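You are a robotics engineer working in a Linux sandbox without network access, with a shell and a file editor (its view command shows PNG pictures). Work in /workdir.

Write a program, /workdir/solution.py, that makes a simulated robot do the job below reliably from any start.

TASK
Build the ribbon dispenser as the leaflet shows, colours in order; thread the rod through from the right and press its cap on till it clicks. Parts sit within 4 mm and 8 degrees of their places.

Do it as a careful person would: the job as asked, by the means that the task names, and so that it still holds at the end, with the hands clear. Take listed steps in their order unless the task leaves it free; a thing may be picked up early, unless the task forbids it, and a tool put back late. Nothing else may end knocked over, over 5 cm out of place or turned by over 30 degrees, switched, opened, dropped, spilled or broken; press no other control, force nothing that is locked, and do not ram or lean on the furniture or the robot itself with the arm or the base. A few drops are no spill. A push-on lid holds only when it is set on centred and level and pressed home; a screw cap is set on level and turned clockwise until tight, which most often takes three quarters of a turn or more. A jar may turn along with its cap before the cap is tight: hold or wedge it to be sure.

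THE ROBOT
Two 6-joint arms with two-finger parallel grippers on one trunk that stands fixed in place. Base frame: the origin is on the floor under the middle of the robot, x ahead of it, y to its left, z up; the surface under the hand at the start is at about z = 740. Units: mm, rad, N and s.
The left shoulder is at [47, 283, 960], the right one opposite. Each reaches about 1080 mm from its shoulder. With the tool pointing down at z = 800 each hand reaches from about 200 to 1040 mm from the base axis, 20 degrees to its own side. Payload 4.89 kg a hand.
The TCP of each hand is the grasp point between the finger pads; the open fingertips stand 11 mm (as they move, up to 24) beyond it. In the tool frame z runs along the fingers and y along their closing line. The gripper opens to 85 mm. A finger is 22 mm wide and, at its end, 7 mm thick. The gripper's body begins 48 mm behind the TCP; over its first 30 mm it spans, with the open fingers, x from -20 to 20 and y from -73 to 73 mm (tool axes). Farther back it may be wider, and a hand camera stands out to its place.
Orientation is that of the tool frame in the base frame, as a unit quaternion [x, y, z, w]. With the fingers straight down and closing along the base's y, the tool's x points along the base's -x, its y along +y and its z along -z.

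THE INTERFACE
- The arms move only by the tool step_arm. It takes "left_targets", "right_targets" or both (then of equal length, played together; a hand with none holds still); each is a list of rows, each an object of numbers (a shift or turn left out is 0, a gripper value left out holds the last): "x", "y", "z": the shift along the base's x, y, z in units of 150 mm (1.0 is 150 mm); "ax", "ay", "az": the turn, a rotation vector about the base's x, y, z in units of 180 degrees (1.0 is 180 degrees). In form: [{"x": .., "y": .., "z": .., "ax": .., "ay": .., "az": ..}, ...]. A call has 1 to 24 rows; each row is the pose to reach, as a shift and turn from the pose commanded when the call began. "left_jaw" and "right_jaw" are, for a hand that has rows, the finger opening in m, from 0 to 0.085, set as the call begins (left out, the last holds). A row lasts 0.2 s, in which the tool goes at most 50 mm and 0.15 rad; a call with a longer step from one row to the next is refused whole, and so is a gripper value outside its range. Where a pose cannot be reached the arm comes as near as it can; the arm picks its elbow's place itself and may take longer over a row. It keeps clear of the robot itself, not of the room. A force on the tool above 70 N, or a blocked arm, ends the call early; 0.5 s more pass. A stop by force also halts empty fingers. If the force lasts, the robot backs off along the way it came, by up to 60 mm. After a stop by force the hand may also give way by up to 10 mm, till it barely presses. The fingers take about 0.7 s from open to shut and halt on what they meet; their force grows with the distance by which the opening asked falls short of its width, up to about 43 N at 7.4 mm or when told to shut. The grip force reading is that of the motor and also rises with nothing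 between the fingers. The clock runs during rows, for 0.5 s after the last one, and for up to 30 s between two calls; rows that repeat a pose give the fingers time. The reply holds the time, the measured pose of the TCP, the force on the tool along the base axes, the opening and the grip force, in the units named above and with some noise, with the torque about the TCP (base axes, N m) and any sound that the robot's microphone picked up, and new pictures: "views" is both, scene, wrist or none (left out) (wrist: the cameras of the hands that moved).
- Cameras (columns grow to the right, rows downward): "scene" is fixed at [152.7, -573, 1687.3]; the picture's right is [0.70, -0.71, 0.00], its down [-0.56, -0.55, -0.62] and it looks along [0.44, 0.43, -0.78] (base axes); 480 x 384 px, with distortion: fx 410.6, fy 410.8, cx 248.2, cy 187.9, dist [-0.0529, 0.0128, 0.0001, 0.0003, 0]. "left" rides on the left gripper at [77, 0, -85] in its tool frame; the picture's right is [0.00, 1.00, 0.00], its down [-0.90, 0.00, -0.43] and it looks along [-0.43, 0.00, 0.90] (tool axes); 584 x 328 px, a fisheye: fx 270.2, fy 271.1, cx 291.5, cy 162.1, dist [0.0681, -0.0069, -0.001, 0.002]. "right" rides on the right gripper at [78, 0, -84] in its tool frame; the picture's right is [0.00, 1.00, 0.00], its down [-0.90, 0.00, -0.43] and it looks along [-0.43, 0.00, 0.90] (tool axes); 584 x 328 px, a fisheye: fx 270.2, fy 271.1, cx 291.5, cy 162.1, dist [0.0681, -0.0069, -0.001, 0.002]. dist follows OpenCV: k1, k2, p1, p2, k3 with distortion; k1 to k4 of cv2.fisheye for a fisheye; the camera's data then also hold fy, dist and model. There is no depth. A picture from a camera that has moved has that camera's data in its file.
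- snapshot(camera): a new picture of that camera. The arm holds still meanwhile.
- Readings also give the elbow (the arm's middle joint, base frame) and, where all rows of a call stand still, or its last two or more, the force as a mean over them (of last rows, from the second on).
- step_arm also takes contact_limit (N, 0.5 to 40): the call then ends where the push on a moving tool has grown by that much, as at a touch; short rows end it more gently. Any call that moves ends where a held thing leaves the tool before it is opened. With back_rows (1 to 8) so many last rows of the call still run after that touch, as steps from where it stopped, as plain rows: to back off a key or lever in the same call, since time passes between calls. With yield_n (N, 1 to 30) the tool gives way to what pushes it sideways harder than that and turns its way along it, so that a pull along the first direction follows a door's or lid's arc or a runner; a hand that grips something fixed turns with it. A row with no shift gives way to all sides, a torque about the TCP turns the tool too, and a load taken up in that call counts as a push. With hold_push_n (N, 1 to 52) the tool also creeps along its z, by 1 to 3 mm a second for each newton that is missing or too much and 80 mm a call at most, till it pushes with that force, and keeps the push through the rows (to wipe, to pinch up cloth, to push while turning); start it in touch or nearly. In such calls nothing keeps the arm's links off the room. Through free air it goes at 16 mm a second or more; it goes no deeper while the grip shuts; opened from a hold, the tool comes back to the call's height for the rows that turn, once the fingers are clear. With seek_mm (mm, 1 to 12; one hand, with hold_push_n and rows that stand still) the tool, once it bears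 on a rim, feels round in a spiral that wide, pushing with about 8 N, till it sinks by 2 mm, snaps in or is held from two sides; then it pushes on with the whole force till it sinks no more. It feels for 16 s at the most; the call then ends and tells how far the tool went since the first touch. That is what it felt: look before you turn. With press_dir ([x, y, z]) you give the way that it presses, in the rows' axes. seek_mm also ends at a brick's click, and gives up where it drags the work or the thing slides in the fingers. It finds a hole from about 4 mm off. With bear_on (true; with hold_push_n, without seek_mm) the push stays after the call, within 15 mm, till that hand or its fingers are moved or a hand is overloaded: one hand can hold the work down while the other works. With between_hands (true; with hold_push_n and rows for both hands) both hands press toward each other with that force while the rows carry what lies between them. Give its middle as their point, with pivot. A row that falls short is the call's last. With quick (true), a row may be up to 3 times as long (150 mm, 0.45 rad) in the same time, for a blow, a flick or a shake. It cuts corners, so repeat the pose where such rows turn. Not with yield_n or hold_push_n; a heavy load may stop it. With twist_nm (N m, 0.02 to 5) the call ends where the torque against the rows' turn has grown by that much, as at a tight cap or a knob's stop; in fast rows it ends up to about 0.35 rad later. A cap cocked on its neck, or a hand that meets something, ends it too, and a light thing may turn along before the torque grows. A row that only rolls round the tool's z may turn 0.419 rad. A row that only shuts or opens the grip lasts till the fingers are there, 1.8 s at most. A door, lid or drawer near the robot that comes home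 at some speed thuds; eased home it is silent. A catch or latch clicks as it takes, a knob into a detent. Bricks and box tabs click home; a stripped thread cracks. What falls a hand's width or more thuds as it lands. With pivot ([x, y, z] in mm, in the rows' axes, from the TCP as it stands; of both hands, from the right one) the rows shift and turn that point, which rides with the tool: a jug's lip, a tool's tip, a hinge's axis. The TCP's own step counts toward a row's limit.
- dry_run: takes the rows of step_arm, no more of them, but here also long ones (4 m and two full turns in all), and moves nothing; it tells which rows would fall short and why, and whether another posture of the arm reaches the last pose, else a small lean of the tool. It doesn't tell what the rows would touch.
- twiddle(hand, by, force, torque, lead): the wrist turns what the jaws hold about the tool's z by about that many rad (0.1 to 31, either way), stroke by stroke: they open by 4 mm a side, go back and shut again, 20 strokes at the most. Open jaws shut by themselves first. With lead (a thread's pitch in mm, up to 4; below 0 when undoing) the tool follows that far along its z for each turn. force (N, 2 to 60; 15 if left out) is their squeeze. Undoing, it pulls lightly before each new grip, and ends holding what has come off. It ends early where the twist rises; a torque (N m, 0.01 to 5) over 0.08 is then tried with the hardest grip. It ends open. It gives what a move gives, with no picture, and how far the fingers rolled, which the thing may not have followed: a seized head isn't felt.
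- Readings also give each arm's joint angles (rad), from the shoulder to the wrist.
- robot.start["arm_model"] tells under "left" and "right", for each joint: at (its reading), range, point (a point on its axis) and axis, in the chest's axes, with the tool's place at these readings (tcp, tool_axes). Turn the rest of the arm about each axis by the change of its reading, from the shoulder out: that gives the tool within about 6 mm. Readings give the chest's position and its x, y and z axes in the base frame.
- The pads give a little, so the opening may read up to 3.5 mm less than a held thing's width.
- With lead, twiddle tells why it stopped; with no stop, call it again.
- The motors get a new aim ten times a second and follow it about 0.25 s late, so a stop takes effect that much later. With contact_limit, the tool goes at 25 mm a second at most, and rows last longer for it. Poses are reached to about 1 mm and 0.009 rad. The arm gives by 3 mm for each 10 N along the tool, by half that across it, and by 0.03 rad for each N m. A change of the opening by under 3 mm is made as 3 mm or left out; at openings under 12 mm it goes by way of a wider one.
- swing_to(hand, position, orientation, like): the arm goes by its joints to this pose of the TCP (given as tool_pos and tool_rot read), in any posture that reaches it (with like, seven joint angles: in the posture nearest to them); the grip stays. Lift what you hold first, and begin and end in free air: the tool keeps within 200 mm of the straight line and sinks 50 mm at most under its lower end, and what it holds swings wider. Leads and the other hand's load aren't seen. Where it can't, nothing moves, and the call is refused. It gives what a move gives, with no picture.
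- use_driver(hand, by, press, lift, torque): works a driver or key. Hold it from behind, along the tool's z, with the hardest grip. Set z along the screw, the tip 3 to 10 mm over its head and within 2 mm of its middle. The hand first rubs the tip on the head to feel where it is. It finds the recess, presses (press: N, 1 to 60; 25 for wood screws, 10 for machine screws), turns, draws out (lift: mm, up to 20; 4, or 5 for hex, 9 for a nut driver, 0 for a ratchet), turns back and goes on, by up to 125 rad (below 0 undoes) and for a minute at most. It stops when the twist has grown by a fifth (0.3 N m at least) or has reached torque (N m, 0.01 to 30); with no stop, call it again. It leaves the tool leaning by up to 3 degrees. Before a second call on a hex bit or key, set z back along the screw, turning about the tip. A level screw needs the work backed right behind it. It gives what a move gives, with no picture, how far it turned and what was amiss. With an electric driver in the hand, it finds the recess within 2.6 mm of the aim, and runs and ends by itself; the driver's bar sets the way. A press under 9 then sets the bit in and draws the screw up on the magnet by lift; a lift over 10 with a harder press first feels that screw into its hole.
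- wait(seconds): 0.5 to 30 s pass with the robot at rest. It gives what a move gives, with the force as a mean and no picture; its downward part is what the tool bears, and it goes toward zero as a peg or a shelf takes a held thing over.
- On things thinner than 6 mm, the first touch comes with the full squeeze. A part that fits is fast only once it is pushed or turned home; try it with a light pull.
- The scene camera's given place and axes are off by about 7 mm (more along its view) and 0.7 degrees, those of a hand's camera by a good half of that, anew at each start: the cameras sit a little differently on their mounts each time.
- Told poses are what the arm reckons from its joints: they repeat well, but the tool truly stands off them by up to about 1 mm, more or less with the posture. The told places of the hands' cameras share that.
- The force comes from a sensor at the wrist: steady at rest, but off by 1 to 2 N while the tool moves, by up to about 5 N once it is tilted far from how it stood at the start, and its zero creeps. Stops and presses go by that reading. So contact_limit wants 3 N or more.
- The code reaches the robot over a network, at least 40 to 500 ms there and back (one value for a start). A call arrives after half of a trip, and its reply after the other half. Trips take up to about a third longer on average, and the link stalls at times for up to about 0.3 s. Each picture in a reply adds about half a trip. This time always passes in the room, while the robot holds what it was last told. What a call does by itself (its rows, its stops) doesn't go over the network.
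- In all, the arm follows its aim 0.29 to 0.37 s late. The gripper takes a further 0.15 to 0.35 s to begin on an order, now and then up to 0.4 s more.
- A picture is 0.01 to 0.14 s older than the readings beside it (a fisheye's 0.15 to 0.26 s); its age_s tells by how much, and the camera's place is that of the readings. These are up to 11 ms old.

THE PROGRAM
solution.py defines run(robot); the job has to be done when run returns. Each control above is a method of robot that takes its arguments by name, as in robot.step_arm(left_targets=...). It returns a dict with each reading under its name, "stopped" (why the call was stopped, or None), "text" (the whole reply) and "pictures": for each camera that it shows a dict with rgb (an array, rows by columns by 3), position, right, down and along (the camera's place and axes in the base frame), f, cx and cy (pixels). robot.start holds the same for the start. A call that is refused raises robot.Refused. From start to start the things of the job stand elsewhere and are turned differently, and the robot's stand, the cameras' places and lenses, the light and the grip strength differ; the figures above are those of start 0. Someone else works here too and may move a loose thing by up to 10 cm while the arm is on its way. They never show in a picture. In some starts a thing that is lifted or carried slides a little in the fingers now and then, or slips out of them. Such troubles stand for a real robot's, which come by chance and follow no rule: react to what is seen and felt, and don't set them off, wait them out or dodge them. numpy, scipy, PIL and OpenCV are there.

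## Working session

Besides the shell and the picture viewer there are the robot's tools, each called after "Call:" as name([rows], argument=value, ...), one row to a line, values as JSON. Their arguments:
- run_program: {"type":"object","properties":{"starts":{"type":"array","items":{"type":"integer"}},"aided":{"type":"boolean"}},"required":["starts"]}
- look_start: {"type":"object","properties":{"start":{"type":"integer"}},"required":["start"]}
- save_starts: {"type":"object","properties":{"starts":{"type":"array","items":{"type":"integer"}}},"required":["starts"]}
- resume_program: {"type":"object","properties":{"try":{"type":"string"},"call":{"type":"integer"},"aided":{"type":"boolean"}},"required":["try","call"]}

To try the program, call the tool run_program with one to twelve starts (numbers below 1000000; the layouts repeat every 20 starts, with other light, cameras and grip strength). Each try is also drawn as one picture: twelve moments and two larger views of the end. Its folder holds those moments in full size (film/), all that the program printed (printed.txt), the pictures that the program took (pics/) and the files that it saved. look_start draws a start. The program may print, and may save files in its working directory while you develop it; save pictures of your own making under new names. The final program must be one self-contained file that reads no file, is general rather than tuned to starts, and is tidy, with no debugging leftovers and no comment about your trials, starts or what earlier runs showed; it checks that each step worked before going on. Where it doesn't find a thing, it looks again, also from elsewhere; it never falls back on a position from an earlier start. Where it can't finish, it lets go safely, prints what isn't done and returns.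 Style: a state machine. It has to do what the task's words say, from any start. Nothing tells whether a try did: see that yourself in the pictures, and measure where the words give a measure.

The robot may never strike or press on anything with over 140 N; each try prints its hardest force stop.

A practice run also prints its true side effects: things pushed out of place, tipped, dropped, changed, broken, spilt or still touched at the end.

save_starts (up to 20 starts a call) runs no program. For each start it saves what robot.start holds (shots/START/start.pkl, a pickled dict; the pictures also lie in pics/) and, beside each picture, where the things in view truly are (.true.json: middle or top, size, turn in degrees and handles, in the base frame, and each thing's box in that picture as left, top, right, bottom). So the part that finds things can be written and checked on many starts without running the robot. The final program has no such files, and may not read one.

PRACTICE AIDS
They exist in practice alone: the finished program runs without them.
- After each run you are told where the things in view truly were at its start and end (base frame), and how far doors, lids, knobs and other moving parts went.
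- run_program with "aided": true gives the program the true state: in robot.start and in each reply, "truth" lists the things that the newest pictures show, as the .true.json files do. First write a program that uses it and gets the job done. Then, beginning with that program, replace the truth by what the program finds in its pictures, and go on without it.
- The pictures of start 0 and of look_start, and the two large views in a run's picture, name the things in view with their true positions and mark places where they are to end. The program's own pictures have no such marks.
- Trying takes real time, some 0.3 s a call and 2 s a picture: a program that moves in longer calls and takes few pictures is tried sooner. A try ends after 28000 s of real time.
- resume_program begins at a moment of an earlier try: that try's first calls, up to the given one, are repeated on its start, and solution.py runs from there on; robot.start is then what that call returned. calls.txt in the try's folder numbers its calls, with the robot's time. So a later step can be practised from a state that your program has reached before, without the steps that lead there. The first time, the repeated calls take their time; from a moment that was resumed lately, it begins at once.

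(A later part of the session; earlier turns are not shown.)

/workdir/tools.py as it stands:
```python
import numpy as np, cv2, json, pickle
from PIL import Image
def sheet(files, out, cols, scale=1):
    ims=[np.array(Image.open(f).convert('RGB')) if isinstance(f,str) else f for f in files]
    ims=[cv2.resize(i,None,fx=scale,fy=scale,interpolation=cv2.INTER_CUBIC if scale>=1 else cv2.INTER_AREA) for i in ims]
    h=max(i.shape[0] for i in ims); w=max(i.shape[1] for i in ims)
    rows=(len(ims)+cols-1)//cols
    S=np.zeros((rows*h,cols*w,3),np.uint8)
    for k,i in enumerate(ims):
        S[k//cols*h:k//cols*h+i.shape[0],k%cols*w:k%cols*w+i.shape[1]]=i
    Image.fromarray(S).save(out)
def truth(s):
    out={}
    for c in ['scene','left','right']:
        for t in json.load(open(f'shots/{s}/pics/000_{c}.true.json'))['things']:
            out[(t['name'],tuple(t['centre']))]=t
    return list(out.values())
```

View /workdir/v/b.png

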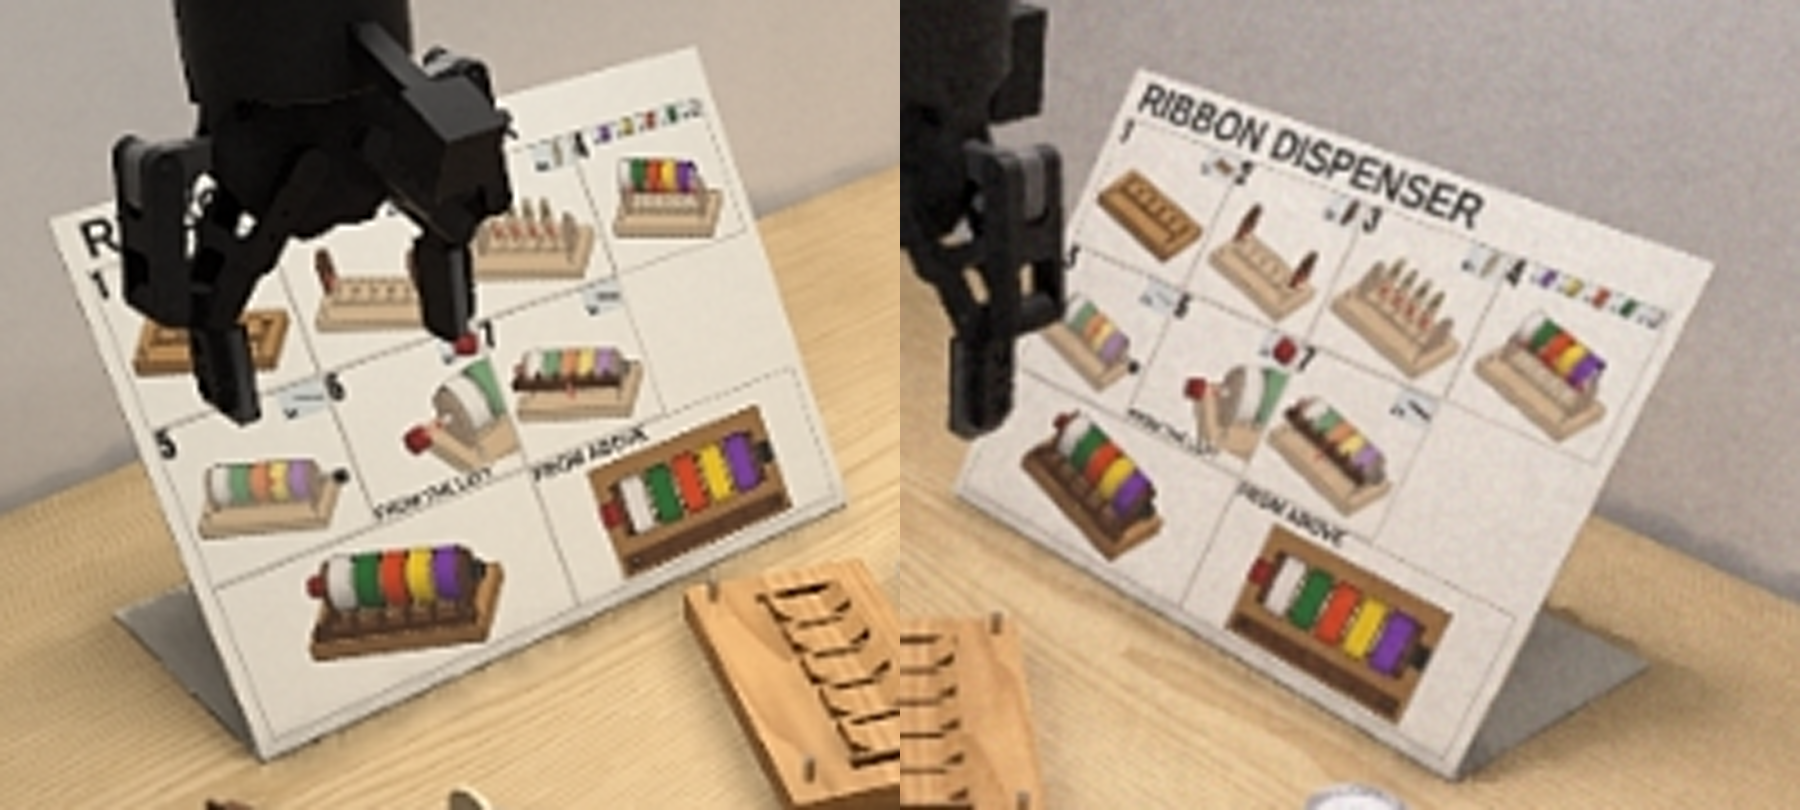

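View /workdir/runs/002_start8/pics/000_scene.png

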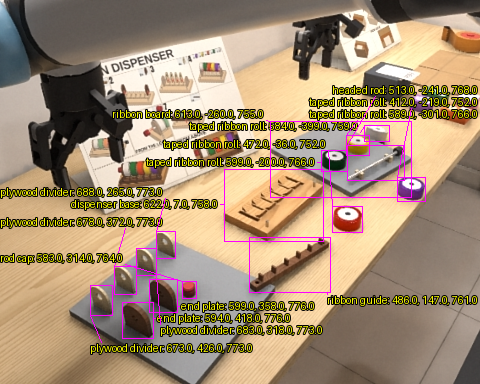

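View /workdir/v/a.png

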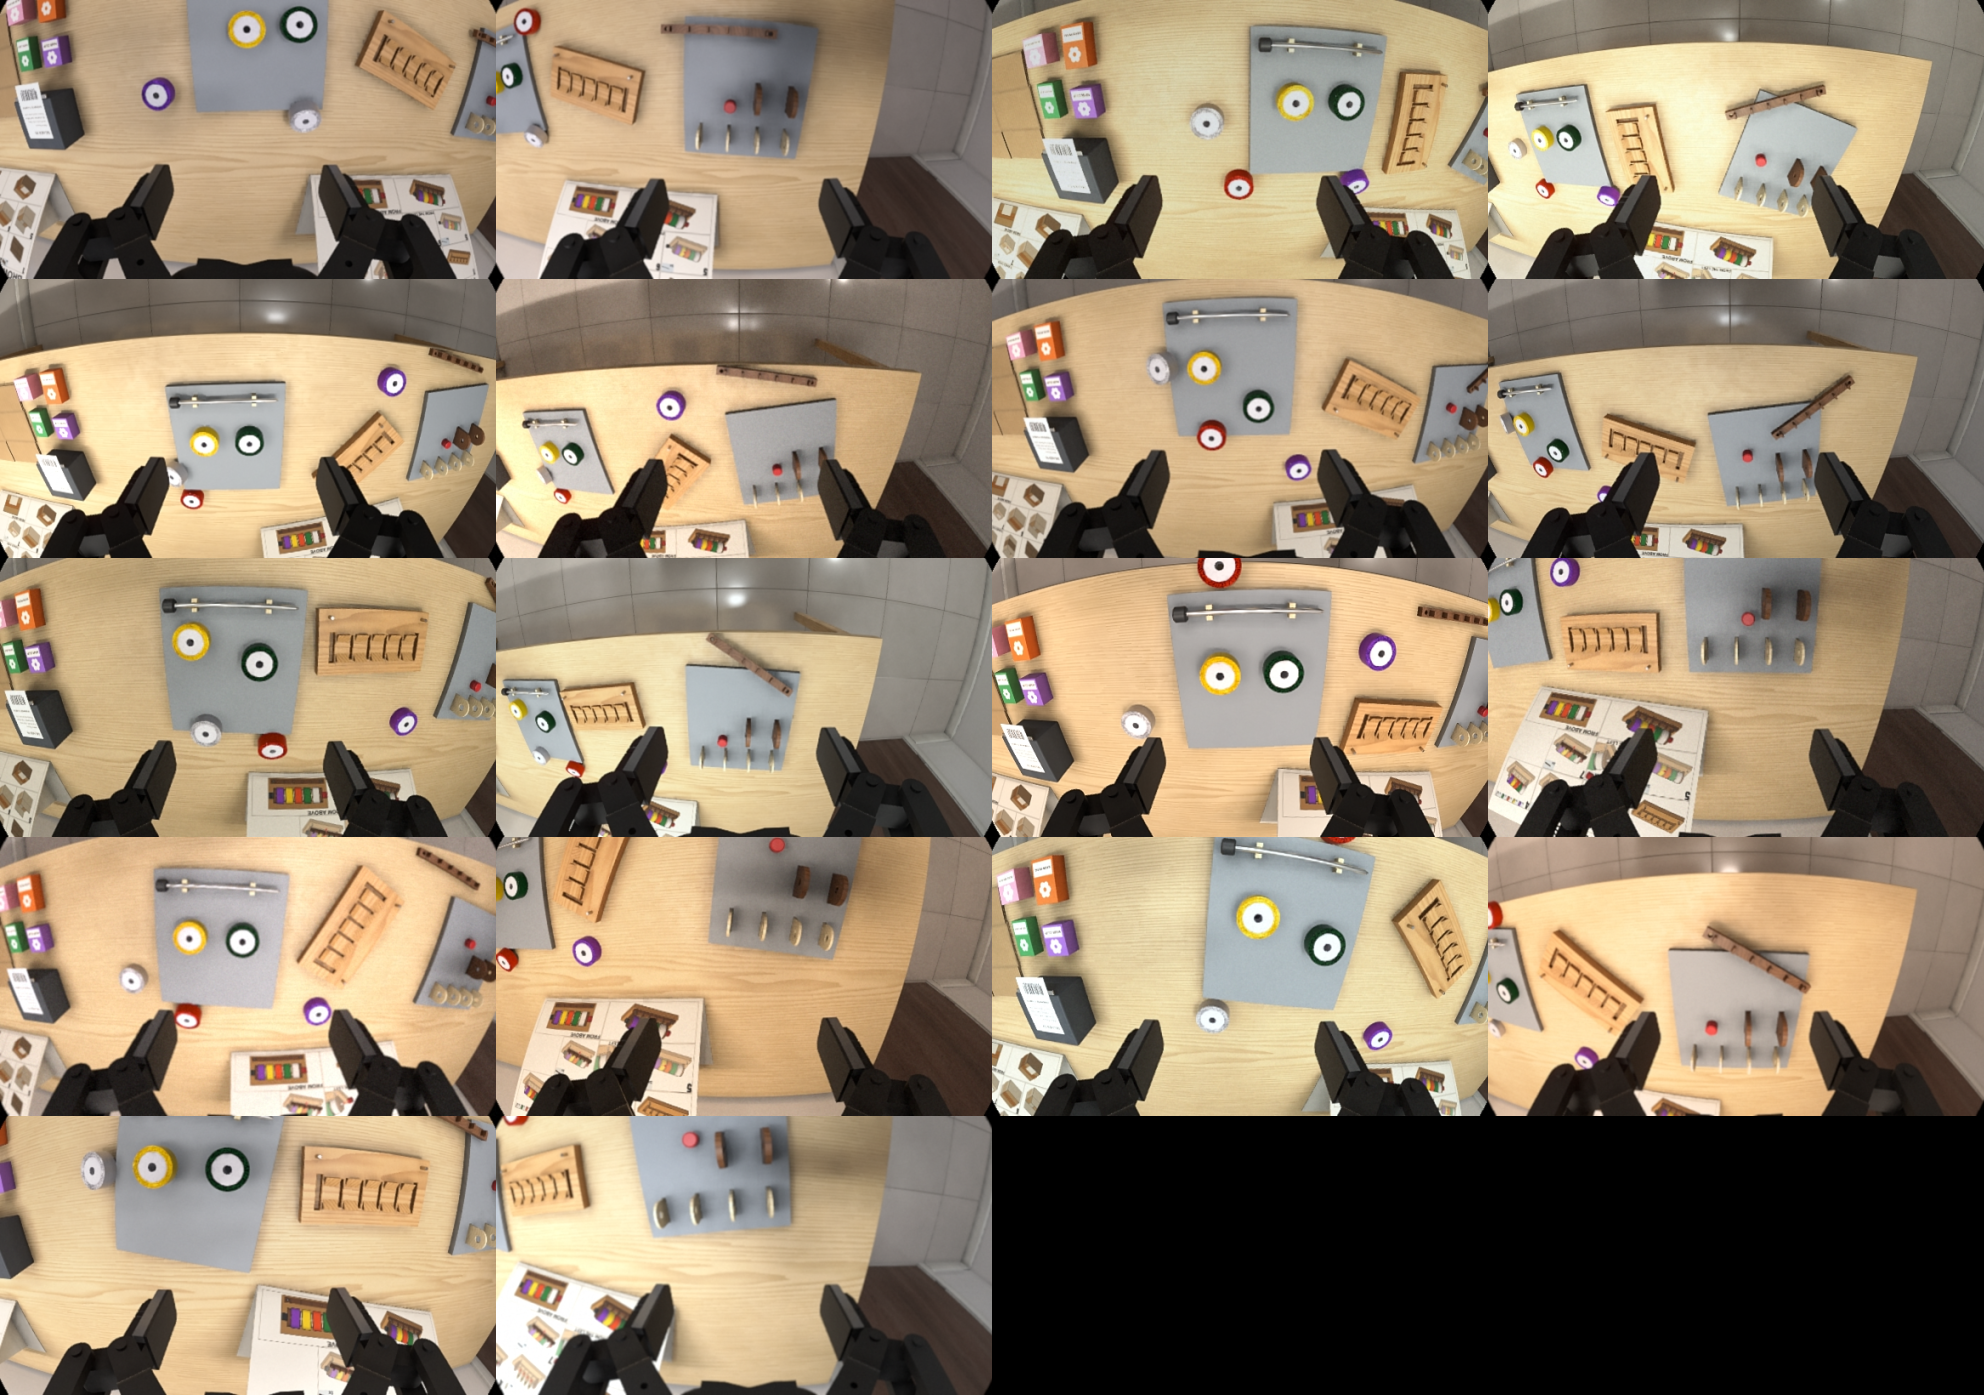

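```bash
cd /workdir; mkdir -p ex; cat > ex/lib0.py <<'E'
import numpy as np, cv2, pickle
from scipy.spatial.transform import Rotation as Rot
def rv(v): return Rot.from_rotvec(v).as_matrix()
def Rz(d): return rv([0,0,np.radians(d)])
def Ry(d): return rv([0,np.radians(d),0])
def Rx(d): return rv([np.radians(d),0,0])
DOWN=np.diag([-1.,1,-1])
CAMP=np.array([77.,0,-85]); CAMA=np.array([-.43,0,.903])
class Arm:
    def __init__(s,robot,side):
        s.r=robot; s.side=side; s.last=robot.start; s.take(robot.start); s.cp=s.p.copy(); s.cR=s.R.copy(); s.n=0
    def take(s,d):
        s.last=d; s.p=np.array(d[s.side+'_tool_pos'],float); s.R=Rot.from_quat(d[s.side+'_tool_rot']).as_matrix()
    def go(s,p,R=None,jaw=None,step=45,views=None,**kw):
        p=np.array(p,float); R=s.cR if R is None else R
        dp=p-s.cp; w=Rot.from_matrix(R@s.cR.T).as_rotvec()
        n=max(1,int(np.ceil(max(np.linalg.norm(dp)/step,np.linalg.norm(w)/.14))))
        k=0
        while k<n:
            m=min(24,n-k)
            rows=[dict(zip(('x','y','z','ax','ay','az'),map(float,np.r_[dp*i/n/150,w*i/n/np.pi]))) for i in range(1,m+1)]
            a={s.side+'_targets':rows}; a.update(kw)
            if jaw is not None: a[s.side+'_jaw']=jaw/1000
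            if views and k+m==n: a['views']=views
            d=s.r.step_arm(**a); s.take(d)
            s.cp=s.cp+dp*m/n; s.cR=rv(w*m/n)@s.cR; k+=m
            if d['stopped']:
                print('STOP',d['stopped']); s.cp=s.p.copy(); s.cR=s.R.copy(); break
        e=s.p-p
        print(s.side,'go',p.round(1),'err',e.round(2),np.degrees(Rot.from_matrix(s.R@R.T).as_rotvec()).round(2),'t',d['clock'])
        return d
    def snap(s,name,cam=None):
        d=s.r.snapshot(camera=cam or s.side)
        pickle.dump(d,open(f'{name}.pkl','wb')); return d
    def lookat(s,target,dist,yaw,tilt=0,off=12):
        # tool tilt about own y ; target put off degrees above the picture's centre
        R=Rz(yaw)@Ry(-tilt)@DOWN
        a=R@Ry(off)@CAMA
        s.go(np.array(target)-a*dist-R@CAMP,R)
E
cat > ex/e1.py <<'E'
import time
def run(robot):
    L=Arm(robot,'left'); R=Arm(robot,'right')
    t=time.time()
    R.go([500,-450,1050])
    print(R.last['text'])
    L.go([600,100,1050])
    L.snap('a0')
    print(L.r.snapshot(camera='scene')['text'])
    L.lookat([930,30,850],300,0,45); L.snap('a1')
    L.lookat([930,100,850],220,0,45); L.snap('a2')
    L.lookat([930,-60,850],220,0,45); L.snap('a3')
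    L.go([600,0,1000],DOWN)
    b=[622,7,760]
    for i,(yaw,tilt) in enumerate([(0,0),(0,25),(-60,0),(-90,25),(-90,0),(60,0),(90,20)]):
        L.lookat(b,200,yaw,tilt); L.snap(f'b{i}')
    L.go([600,200,1000],DOWN)
    for i,(yaw,tilt) in enumerate([(0,0),(-60,20),(-90,25),(60,20)]):
        L.lookat([620,360,780],190,yaw,tilt); L.snap(f'c{i}')
    L.go([600,200,1000],DOWN)
    for i,(yaw,tilt) in enumerate([(0,0),(0,25),(-70,10)]):
        L.lookat([486,147,761],190,yaw,tilt); L.snap(f'd{i}')
    L.go([600,300,1000],DOWN)
    for i,(yaw,tilt) in enumerate([(0,0),(0,25),(70,10),(-70,10)]):
        R.lookat([513,-241,768],190,yaw,tilt); R.snap(f'e{i}')
    R.lookat([595,-250,779],170,0,0); R.snap('e4')
    print('real',time.time()-t)
E
cat ex/lib0.py ex/e1.py > solution.py
```

```text
(no output)
```

Call:
run_program(starts=[8], aided=true)

```text
start 8: the program ran to its end; ended at 80 s after 52 calls; force stops 0; side effects: none; picture: runs/003_start8/film.png
truly, at the start (base frame, mm): dispenser base middle [622.0, 7.0, 758.0], turned -90.0 degrees; end plate middle [594.0, 418.0, 776.0], turned -85.0 degrees; end plate middle [599.0, 358.0, 776.0], turned -85.0 degrees; plywood divider middle [673.0, 426.0, 773.0], turned -85.0 degrees; plywood divider middle [678.0, 372.0, 773.0], turned -85.0 degrees; plywood divider middle [683.0, 318.0, 773.0], turned -85.0 degrees; plywood divider middle [688.0, 265.0, 773.0], turned -85.0 degrees; taped ribbon roll middle [584.0, -399.0, 759.0], turned 84.0 degrees; taped ribbon roll middle [599.0, -200.0, 766.0], turned 49.0 degrees; taped ribbon roll middle [472.0, -36.0, 752.0], turned 8.0 degrees; taped ribbon roll middle [589.0, -301.0, 766.0], turned -102.0 degrees; taped ribbon roll middle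 [412.0, -219.0, 752.0], turned -80.0 degrees; headed rod middle [513.0, -241.0, 768.0], turned -106.0 degrees; ribbon guide middle [486.0, 147.0, 761.0], turned -99.0 degrees; rod cap middle [583.0, 314.0, 764.0], turned -10.0 degrees; ribbon board middle [613.0, -260.0, 755.0], turned -102.0 degrees
truly, at the end (base frame, mm): dispenser base middle [622.0, 7.0, 758.0], turned -90.0 degrees; end plate middle [594.0, 418.0, 776.0], turned -85.0 degrees; end plate middle [599.0, 358.0, 776.0], turned -85.0 degrees; plywood divider middle [673.0, 426.0, 773.0], turned -85.0 degrees; plywood divider middle [678.0, 372.0, 773.0], turned -85.0 degrees; plywood divider middle [683.0, 318.0, 773.0], turned -85.0 degrees; plywood divider middle [688.0, 265.0, 773.0], turned -85.0 degrees; taped ribbon roll middle [584.0, -399.0, 759.0], turned 84.0 degrees; taped ribbon roll middle [599.0, -200.0, 766.0], turned 49.0 degrees; taped ribbon roll middle [472.0, -36.0, 752.0], turned 8.0 degrees; taped ribbon roll middle [589.0, -301.0, 766.0], turned -102.0 degrees; taped ribbon roll middle [412.0, -219.0, 752.0], turned -80.0 degrees; headed rod middle [513.0, -241.0, 768.0], turned -106.0 degrees; ribbon guide middle [486.0, 147.0, 761.0], turned -99.0 degrees; rod cap middle [583.0, 314.0, 764.0], turned -10.0 degrees; ribbon board middle [613.0, -260.0, 755.0], turned -102.0 degrees
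t_wrist_torque: [-0.05, 0.0, -0.01]
right_finger_gap: 85.3
right_finger_force: 0.1
right_joint angles: [-0.38, -0.148, 0.0, 1.946, 1.799, 1.567, -0.38]
right_elbow: [3.9, -390.1, 1380.2]
right joints allow a turn about the tool's z of: [3.316, -2.618]
chest position: [-0.1, -0.0, 959.9]
chest axes: [[1.0, -0.0001, 0.0], [0.0001, 1.0, 0.0001], [0.0, -0.0001, 1.0]]
left go [ 600.  100. 1050.] err [-0.1 -0.7 -0.1] [0.23 0.   0.  ] t 4.8
taken
left go [ 788.8   30.  1001.3] err [-0.12  0.2   0.52] [ 0.26  0.23 -0.02] t 7.9
left go [857.  100.  959.4] err [ 0.08 -0.2   0.17] [ 0.11 -0.03  0.04] t 9.9
left go [857.  -60.  959.4] err [-0.02 -0.8   0.07] [0.32 0.08 0.13] t 12.1
left go [ 600.    0. 1000.] err [ 0.2 -0.1  0.9] [-0.11 -0.34 -0.34] t 14.7
left go [652.4   7.  869.5] err [ 0.37 -0.1  -0.13] [-0.11  0.11 -0.34] t 16.4
left go [603.3   7.  872.1] err [ 0.41 -0.4   0.07] [-0.14  0.04  0.09] t 18.6
left go [637.2 -19.4 869.5] err [-0.21 -0.45  0.07] [-0.2   0.11 -0.1 ] t 21.8
left go [622.   25.7 872.1] err [ 0.3  -0.11  0.27] [-0.08 -0.04  0.18] t 24.2
left go [622.  -23.4 869.5] err [ 0.3  -0.67  0.77] [-0.08  0.08 -0.  ] t 26.4
left go [637.2  33.4 869.5] err [ 0.39 -0.75  0.27] [-0.1  -0.06 -0.1 ] t 31.6
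left go [622.   -1.9 873.3] err [0.1  0.07 0.66] [ 0.12 -0.24 -0.04] t 34.1
left go [ 600.  200. 1000.] err [0.7 0.  0.1] [-0.23  0.   -0.23] t 37.9
left go [652.8 360.  879.8] err [ 0.34 -0.1   0.19] [-0.23  0.23 -0.23] t 39.9
left go [618.3 362.9 885. ] err [ 0.48 -0.51  0.71] [ 0.01 -0.34  0.2 ] t 42.8
left go [620.  372.5 884.3] err [ 0.3  -0.19  0.2 ] [-0.08 -0.08  0.02] t 45.1
left go [618.3 357.1 885. ] err [-0.02  0.01 -0.29] [ 0.04 -0.05  0.05] t 50.3
left go [ 600.  200. 1000.] err [ 0.4 -0.5  1. ] [0. 0. 0.] t 53.3
left go [518.8 147.  860.8] err [ 0.44 -0.5   0.49] [ 0.11 -0.11  0.11] t 55.0
left go [473.5 147.  865.3] err [ 0.79 -0.3   0.2 ] [ 0.22 -0.07  0.05] t 57.3
left go [491.1 133.  865. ] err [ 0.19 -0.27  0.02] [0.18 0.07 0.03] t 60.5
left go [ 600.  300. 1000.] err [0.6 0.1 0.2] [ 0.    0.   -0.23] t 63.7
right go [ 545.8 -241.   867.8] err [-0.46 -0.6  -0.21] [-0.11  0.11  0.11] t 66.0
right go [ 500.5 -241.   872.3] err [-0.41 -0.4  -0.3 ] [ 0.09 -0.07  0.14] t 68.3
right go [ 518.1 -227.   872. ] err [-0.21 -0.53 -0.18] [0.16 0.16 0.14] t 71.5
right go [ 518.1 -255.   872. ] err [-0.51 -0.17 -0.38] [-0.01  0.2   0.02] t 76.5
right go [ 632.4 -250.   859.4] err [-0.51 -0.6   0.15] [0.   0.34 0.  ] t 79.8
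real 55.12161827087402
```

```bash
cd /workdir; ls runs/003_start8 runs/003_start8/pics | head -70; head -40 runs/003_start8/printed.txt; head -20 runs/003_start8/calls.txt; cat >> tools.py <<'E'
def P(run,name):
    d=pickle.load(open(f'runs/{run}/{name}.pkl','rb')); return list(d['pictures'].values())[0]
E
python3 -c "
from tools import *
r='003_start8'
sheet([P(r,n)['rgb'][::-1,::-1] for n in ['a1','a2','a3','a0']],'v/a.png',2,1.7)
d=pickle.load(open(f'runs/{r}/b0.pkl','rb')); print(d.keys()); print(d['truth'])
"
```

```text
runs/003_start8:
a0.pkl
a1.pkl
a2.pkl
a3.pkl
b0.pkl
b1.pkl
b2.pkl
b3.pkl
b4.pkl
b5.pkl
b6.pkl
c0.pkl
c1.pkl
c2.pkl
c3.pkl
calls.txt
d0.pkl
d1.pkl
d2.pkl
e0.pkl
e1.pkl
e2.pkl
e3.pkl
e4.pkl
film
film.png
pics
printed.txt
solution.py

runs/003_start8/pics:
000_left.json
000_left.png
000_right.json
000_right.png
000_scene.json
000_scene.png
003_left.json
003_left.png
005_scene.json
005_scene.png
007_left.json
007_left.png
009_left.json
009_left.png
012_left.json
012_left.png
015_left.json
015_left.png
018_left.json
018_left.png
020_left.json
020_left.png
023_left.json
023_left.png
025_left.json
025_left.png
028_left.json
028_left.png
030_left.json
030_left.png
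034_left.json
034_left.png
036_left.json
036_left.png
039_left.json
039_left.png
042_left.json
042_left.png
right go [ 500. -450. 1050.] err [-0.5 -0.5 -0.1] [ 0.23 -0.11  0.  ] t 2.5
clock: 2.5
left_tool_pos: [675.0, 390.5, 1008.2]
left_tool_rot: [0.0, 1.0, 0.0, 0.0]
left_contact_force: [-0.6, 0.2, -0.2]
left_wrist_torque: [-0.03, -0.09, 0.0]
left_finger_gap: 85.3
left_finger_force: 0.0
left_joint angles: [-0.171, 0.302, 0.0, 1.567, 1.869, 1.571, -0.173]
left_elbow: [185.9, 435.0, 1366.0]
right_tool_pos: [499.5, -450.5, 1049.9]
right_tool_rot: [0.0, 1.0, 0.002, 0.001]
right_contact_force: [-0.1, 0.3, -0.2]
right_wrist_torque: [-0.05, 0.0, -0.01]
right_finger_gap: 85.3
right_finger_force: 0.1
right_joint angles: [-0.38, -0.148, 0.0, 1.946, 1.799, 1.567, -0.38]
right_elbow: [3.9, -390.1, 1380.2]
right joints allow a turn about the tool's z of: [3.316, -2.618]
chest position: [-0.1, -0.0, 959.9]
chest axes: [[1.0, -0.0001, 0.0], [0.0001, 1.0, 0.0001], [0.0, -0.0001, 1.0]]
left go [ 600.  100. 1050.] err [-0.1 -0.7 -0.1] [0.23 0.   0.  ] t 4.8
taken
left go [ 788.8   30.  1001.3] err [-0.12  0.2   0.52] [ 0.26  0.23 -0.02] t 7.9
left go [857.  100.  959.4] err [ 0.08 -0.2   0.17] [ 0.11 -0.03  0.04] t 9.9
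left go [857.  -60.  959.4] err [-0.02 -0.8   0.07] [0.32 0.08 0.13] t 12.1
left go [ 600.    0. 1000.] err [ 0.2 -0.1  0.9] [-0.11 -0.34 -0.34] t 14.7
left go [652.4   7.  869.5] err [ 0.37 -0.1  -0.13] [-0.11  0.11 -0.34] t 16.4
left go [603.3   7.  872.1] err [ 0.41 -0.4   0.07] [-0.14  0.04  0.09] t 18.6
left go [637.2 -19.4 869.5] err [-0.21 -0.45  0.07] [-0.2   0.11 -0.1 ] t 21.8
left go [622.   25.7 872.1] err [ 0.3  -0.11  0.27] [-0.08 -0.04  0.18] t 24.2
left go [622.  -23.4 869.5] err [ 0.3  -0.67  0.77] [-0.08  0.08 -0.  ] t 26.4
left go [637.2  33.4 869.5] err [ 0.39 -0.75  0.27] [-0.1  -0.06 -0.1 ] t 31.6
left go [622.   -1.9 873.3] err [0.1  0.07 0.66] [ 0.12 -0.24 -0.04] t 34.1
left go [ 600.  200. 1000.] err [0.7 0.  0.1] [-0.23  0.   -0.23] t 37.9
left go [652.8 360.  879.8] err [ 0.34 -0.1   0.19] [-0.23  0.23 -0.23] t 39.9
left go [618.3 362.9 885. ] err [ 0.48 -0.51  0.71] [ 0.01 -0.34  0.2 ] t 42.8
left go [620.  372.5 884.3] err [ 0.3  -0.19  0.2 ] [-0.08 -0.08  0.02] t 45.1
left go [618.3 357.1 885. ] err [-0.02  0.01 -0.29] [ 0.04 -0.05  0.05] t 50.3
left go [ 600.  200. 1000.] err [ 0.4 -0.5  1. ] [0. 0. 0.] t 53.3
1 2.5 s step_arm
2 4.8 s step_arm
3 5.1 s snapshot
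4 5.6 s snapshot
5 7.9 s step_arm
6 8.2 s snapshot
7 9.9 s step_arm
8 10.2 s snapshot
9 12.1 s step_arm
10 12.4 s snapshot
11 14.7 s step_arm
12 16.4 s step_arm
13 16.7 s snapshot
14 18.6 s step_arm
15 18.9 s snapshot
16 21.8 s step_arm
17 22.1 s snapshot
18 24.2 s step_arm
19 24.5 s snapshot
20 26.4 s step_arm
dict_keys(['stopped', 'text', 'taken', 'truth', 'pictures'])
[{'name': 'dispenser base', 'centre': [622.0, 7.0, 758.0], 'size': [210.0, 110.0, 36.0], 'yaw': -90.0, 'tilt': 0, 'foot_top_z': [740.0, 776.0]}, {'name': 'end plate', 'centre': [594.0, 418.0, 776.0], 'size': [8.0, 50.0, 63.0], 'yaw': -85.0, 'tilt': 0, 'foot_top_z': [744.0, 807.0]}, {'name': 'end plate', 'centre': [599.0, 358.0, 776.0], 'size': [8.0, 50.0, 63.0], 'yaw': -85.0, 'tilt': 0, 'foot_top_z': [744.0, 807.0]}, {'name': 'plywood divider', 'centre': [673.0, 426.0, 773.0], 'size': [4.0, 40.0, 58.0], 'yaw': -85.0, 'tilt': 0, 'foot_top_z': [744.0, 802.0]}, {'name': 'plywood divider', 'centre': [678.0, 372.0, 773.0], 'size': [4.0, 40.0, 58.0], 'yaw': -85.0, 'tilt': 0, 'foot_top_z': [744.0, 802.0]}, {'name': 'plywood divider', 'centre': [683.0, 318.0, 773.0], 'size': [4.0, 40.0, 58.0], 'yaw': -85.0, 'tilt': 0, 'foot_top_z': [744.0, 802.0]}, {'name': 'plywood divider', 'centre': [688.0, 265.0, 773.0], 'size': [4.0, 40.0, 58.0], 'yaw': -85.0, 'tilt': 0, 'foot_top_z': [744.0, 802.0]}, {'name': 'taped ribbon roll', 'centre': [584.0, -399.0, 759.0], 'size': [57.0, 57.0, 25.0], 'yaw': 84.0, 'tilt': 15, 'foot_top_z': [739.0, 780.0]}, {'name': 'taped ribbon roll', 'centre': [599.0, -200.0, 766.0], 'size': [57.0, 57.0, 25.0], 'yaw': 49.0, 'tilt': 0, 'foot_top_z': [754.0, 779.0]}, {'name': 'taped ribbon roll', 'centre': [472.0, -36.0, 752.0], 'size': [57.0, 57.0, 25.0], 'yaw': 8.0, 'tilt': 0, 'foot_top_z': [740.0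, 765.0]}, {'name': 'taped ribbon roll', 'centre': [589.0, -301.0, 766.0], 'size': [57.0, 57.0, 25.0], 'yaw': -102.0, 'tilt': 0, 'foot_top_z': [754.0, 779.0]}, {'name': 'taped ribbon roll', 'centre': [412.0, -219.0, 752.0], 'size': [57.0, 57.0, 25.0], 'yaw': -80.0, 'tilt': 0, 'foot_top_z': [740.0, 765.0]}, {'name': 'headed rod', 'centre': [513.0, -241.0, 768.0], 'size': [22.0, 22.0, 202.0], 'yaw': -106.0, 'tilt': 90, 'foot_top_z': [757.0, 779.0]}, {'name': 'ribbon guide', 'centre': [486.0, 147.0, 761.0], 'size': [196.0, 16.0, 26.0], 'yaw': -99.0, 'tilt': 5, 'foot_top_z': [740.0, 783.0]}, {'name': 'rod cap', 'centre': [583.0, 314.0, 764.0], 'size': [22.0, 22.0, 20.0], 'yaw': -10.0, 'tilt': 0, 'foot_top_z': [754.0, 774.0]}, {'name': 'dispenser leaflet', 'centre': [932.0, 24.0, 873.0], 'size': [420.0, 193.0, 265.0], 'yaw': -103.0, 'tilt': 0, 'foot_top_z': [740.0, 1005.0]}]
```

View /workdir/v/a.png

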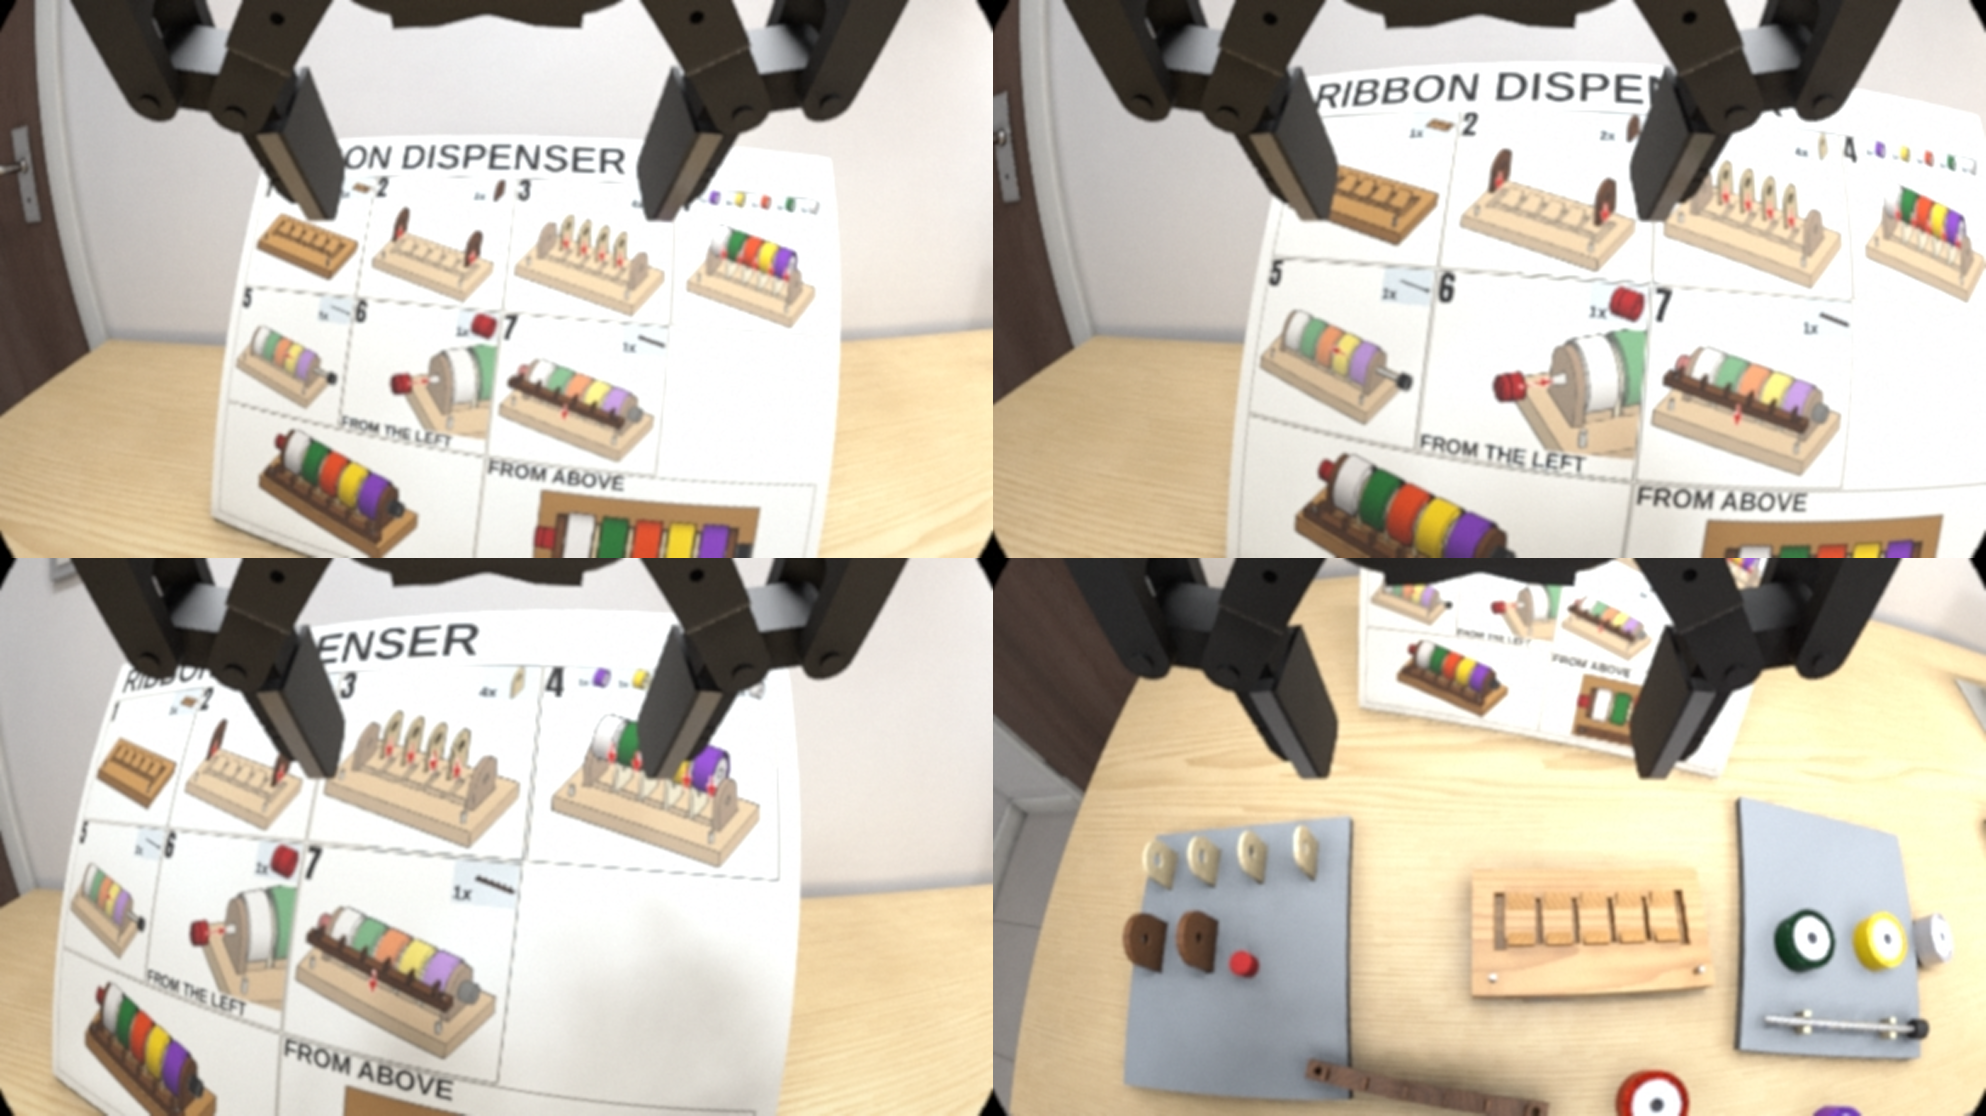

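```bash
cd /workdir; python3 -c "
from tools import *
r='003_start8'
sheet([P(r,n)['rgb'][:230,90:500] for n in ['b0','b1','b2','b3','b5','b6']],'v/a.png',2,2.3)
sheet([P(r,n)['rgb'][:230,90:500] for n in ['c0','c1','c2','c3','d0','d1']],'v/b.png',2,2.3)
sheet([P(r,n)['rgb'][:230,90:500] for n in ['d2','e0','e1','e2','e3','e4']],'v/c.png',2,2.3)
"
```

```text
(no output)
```

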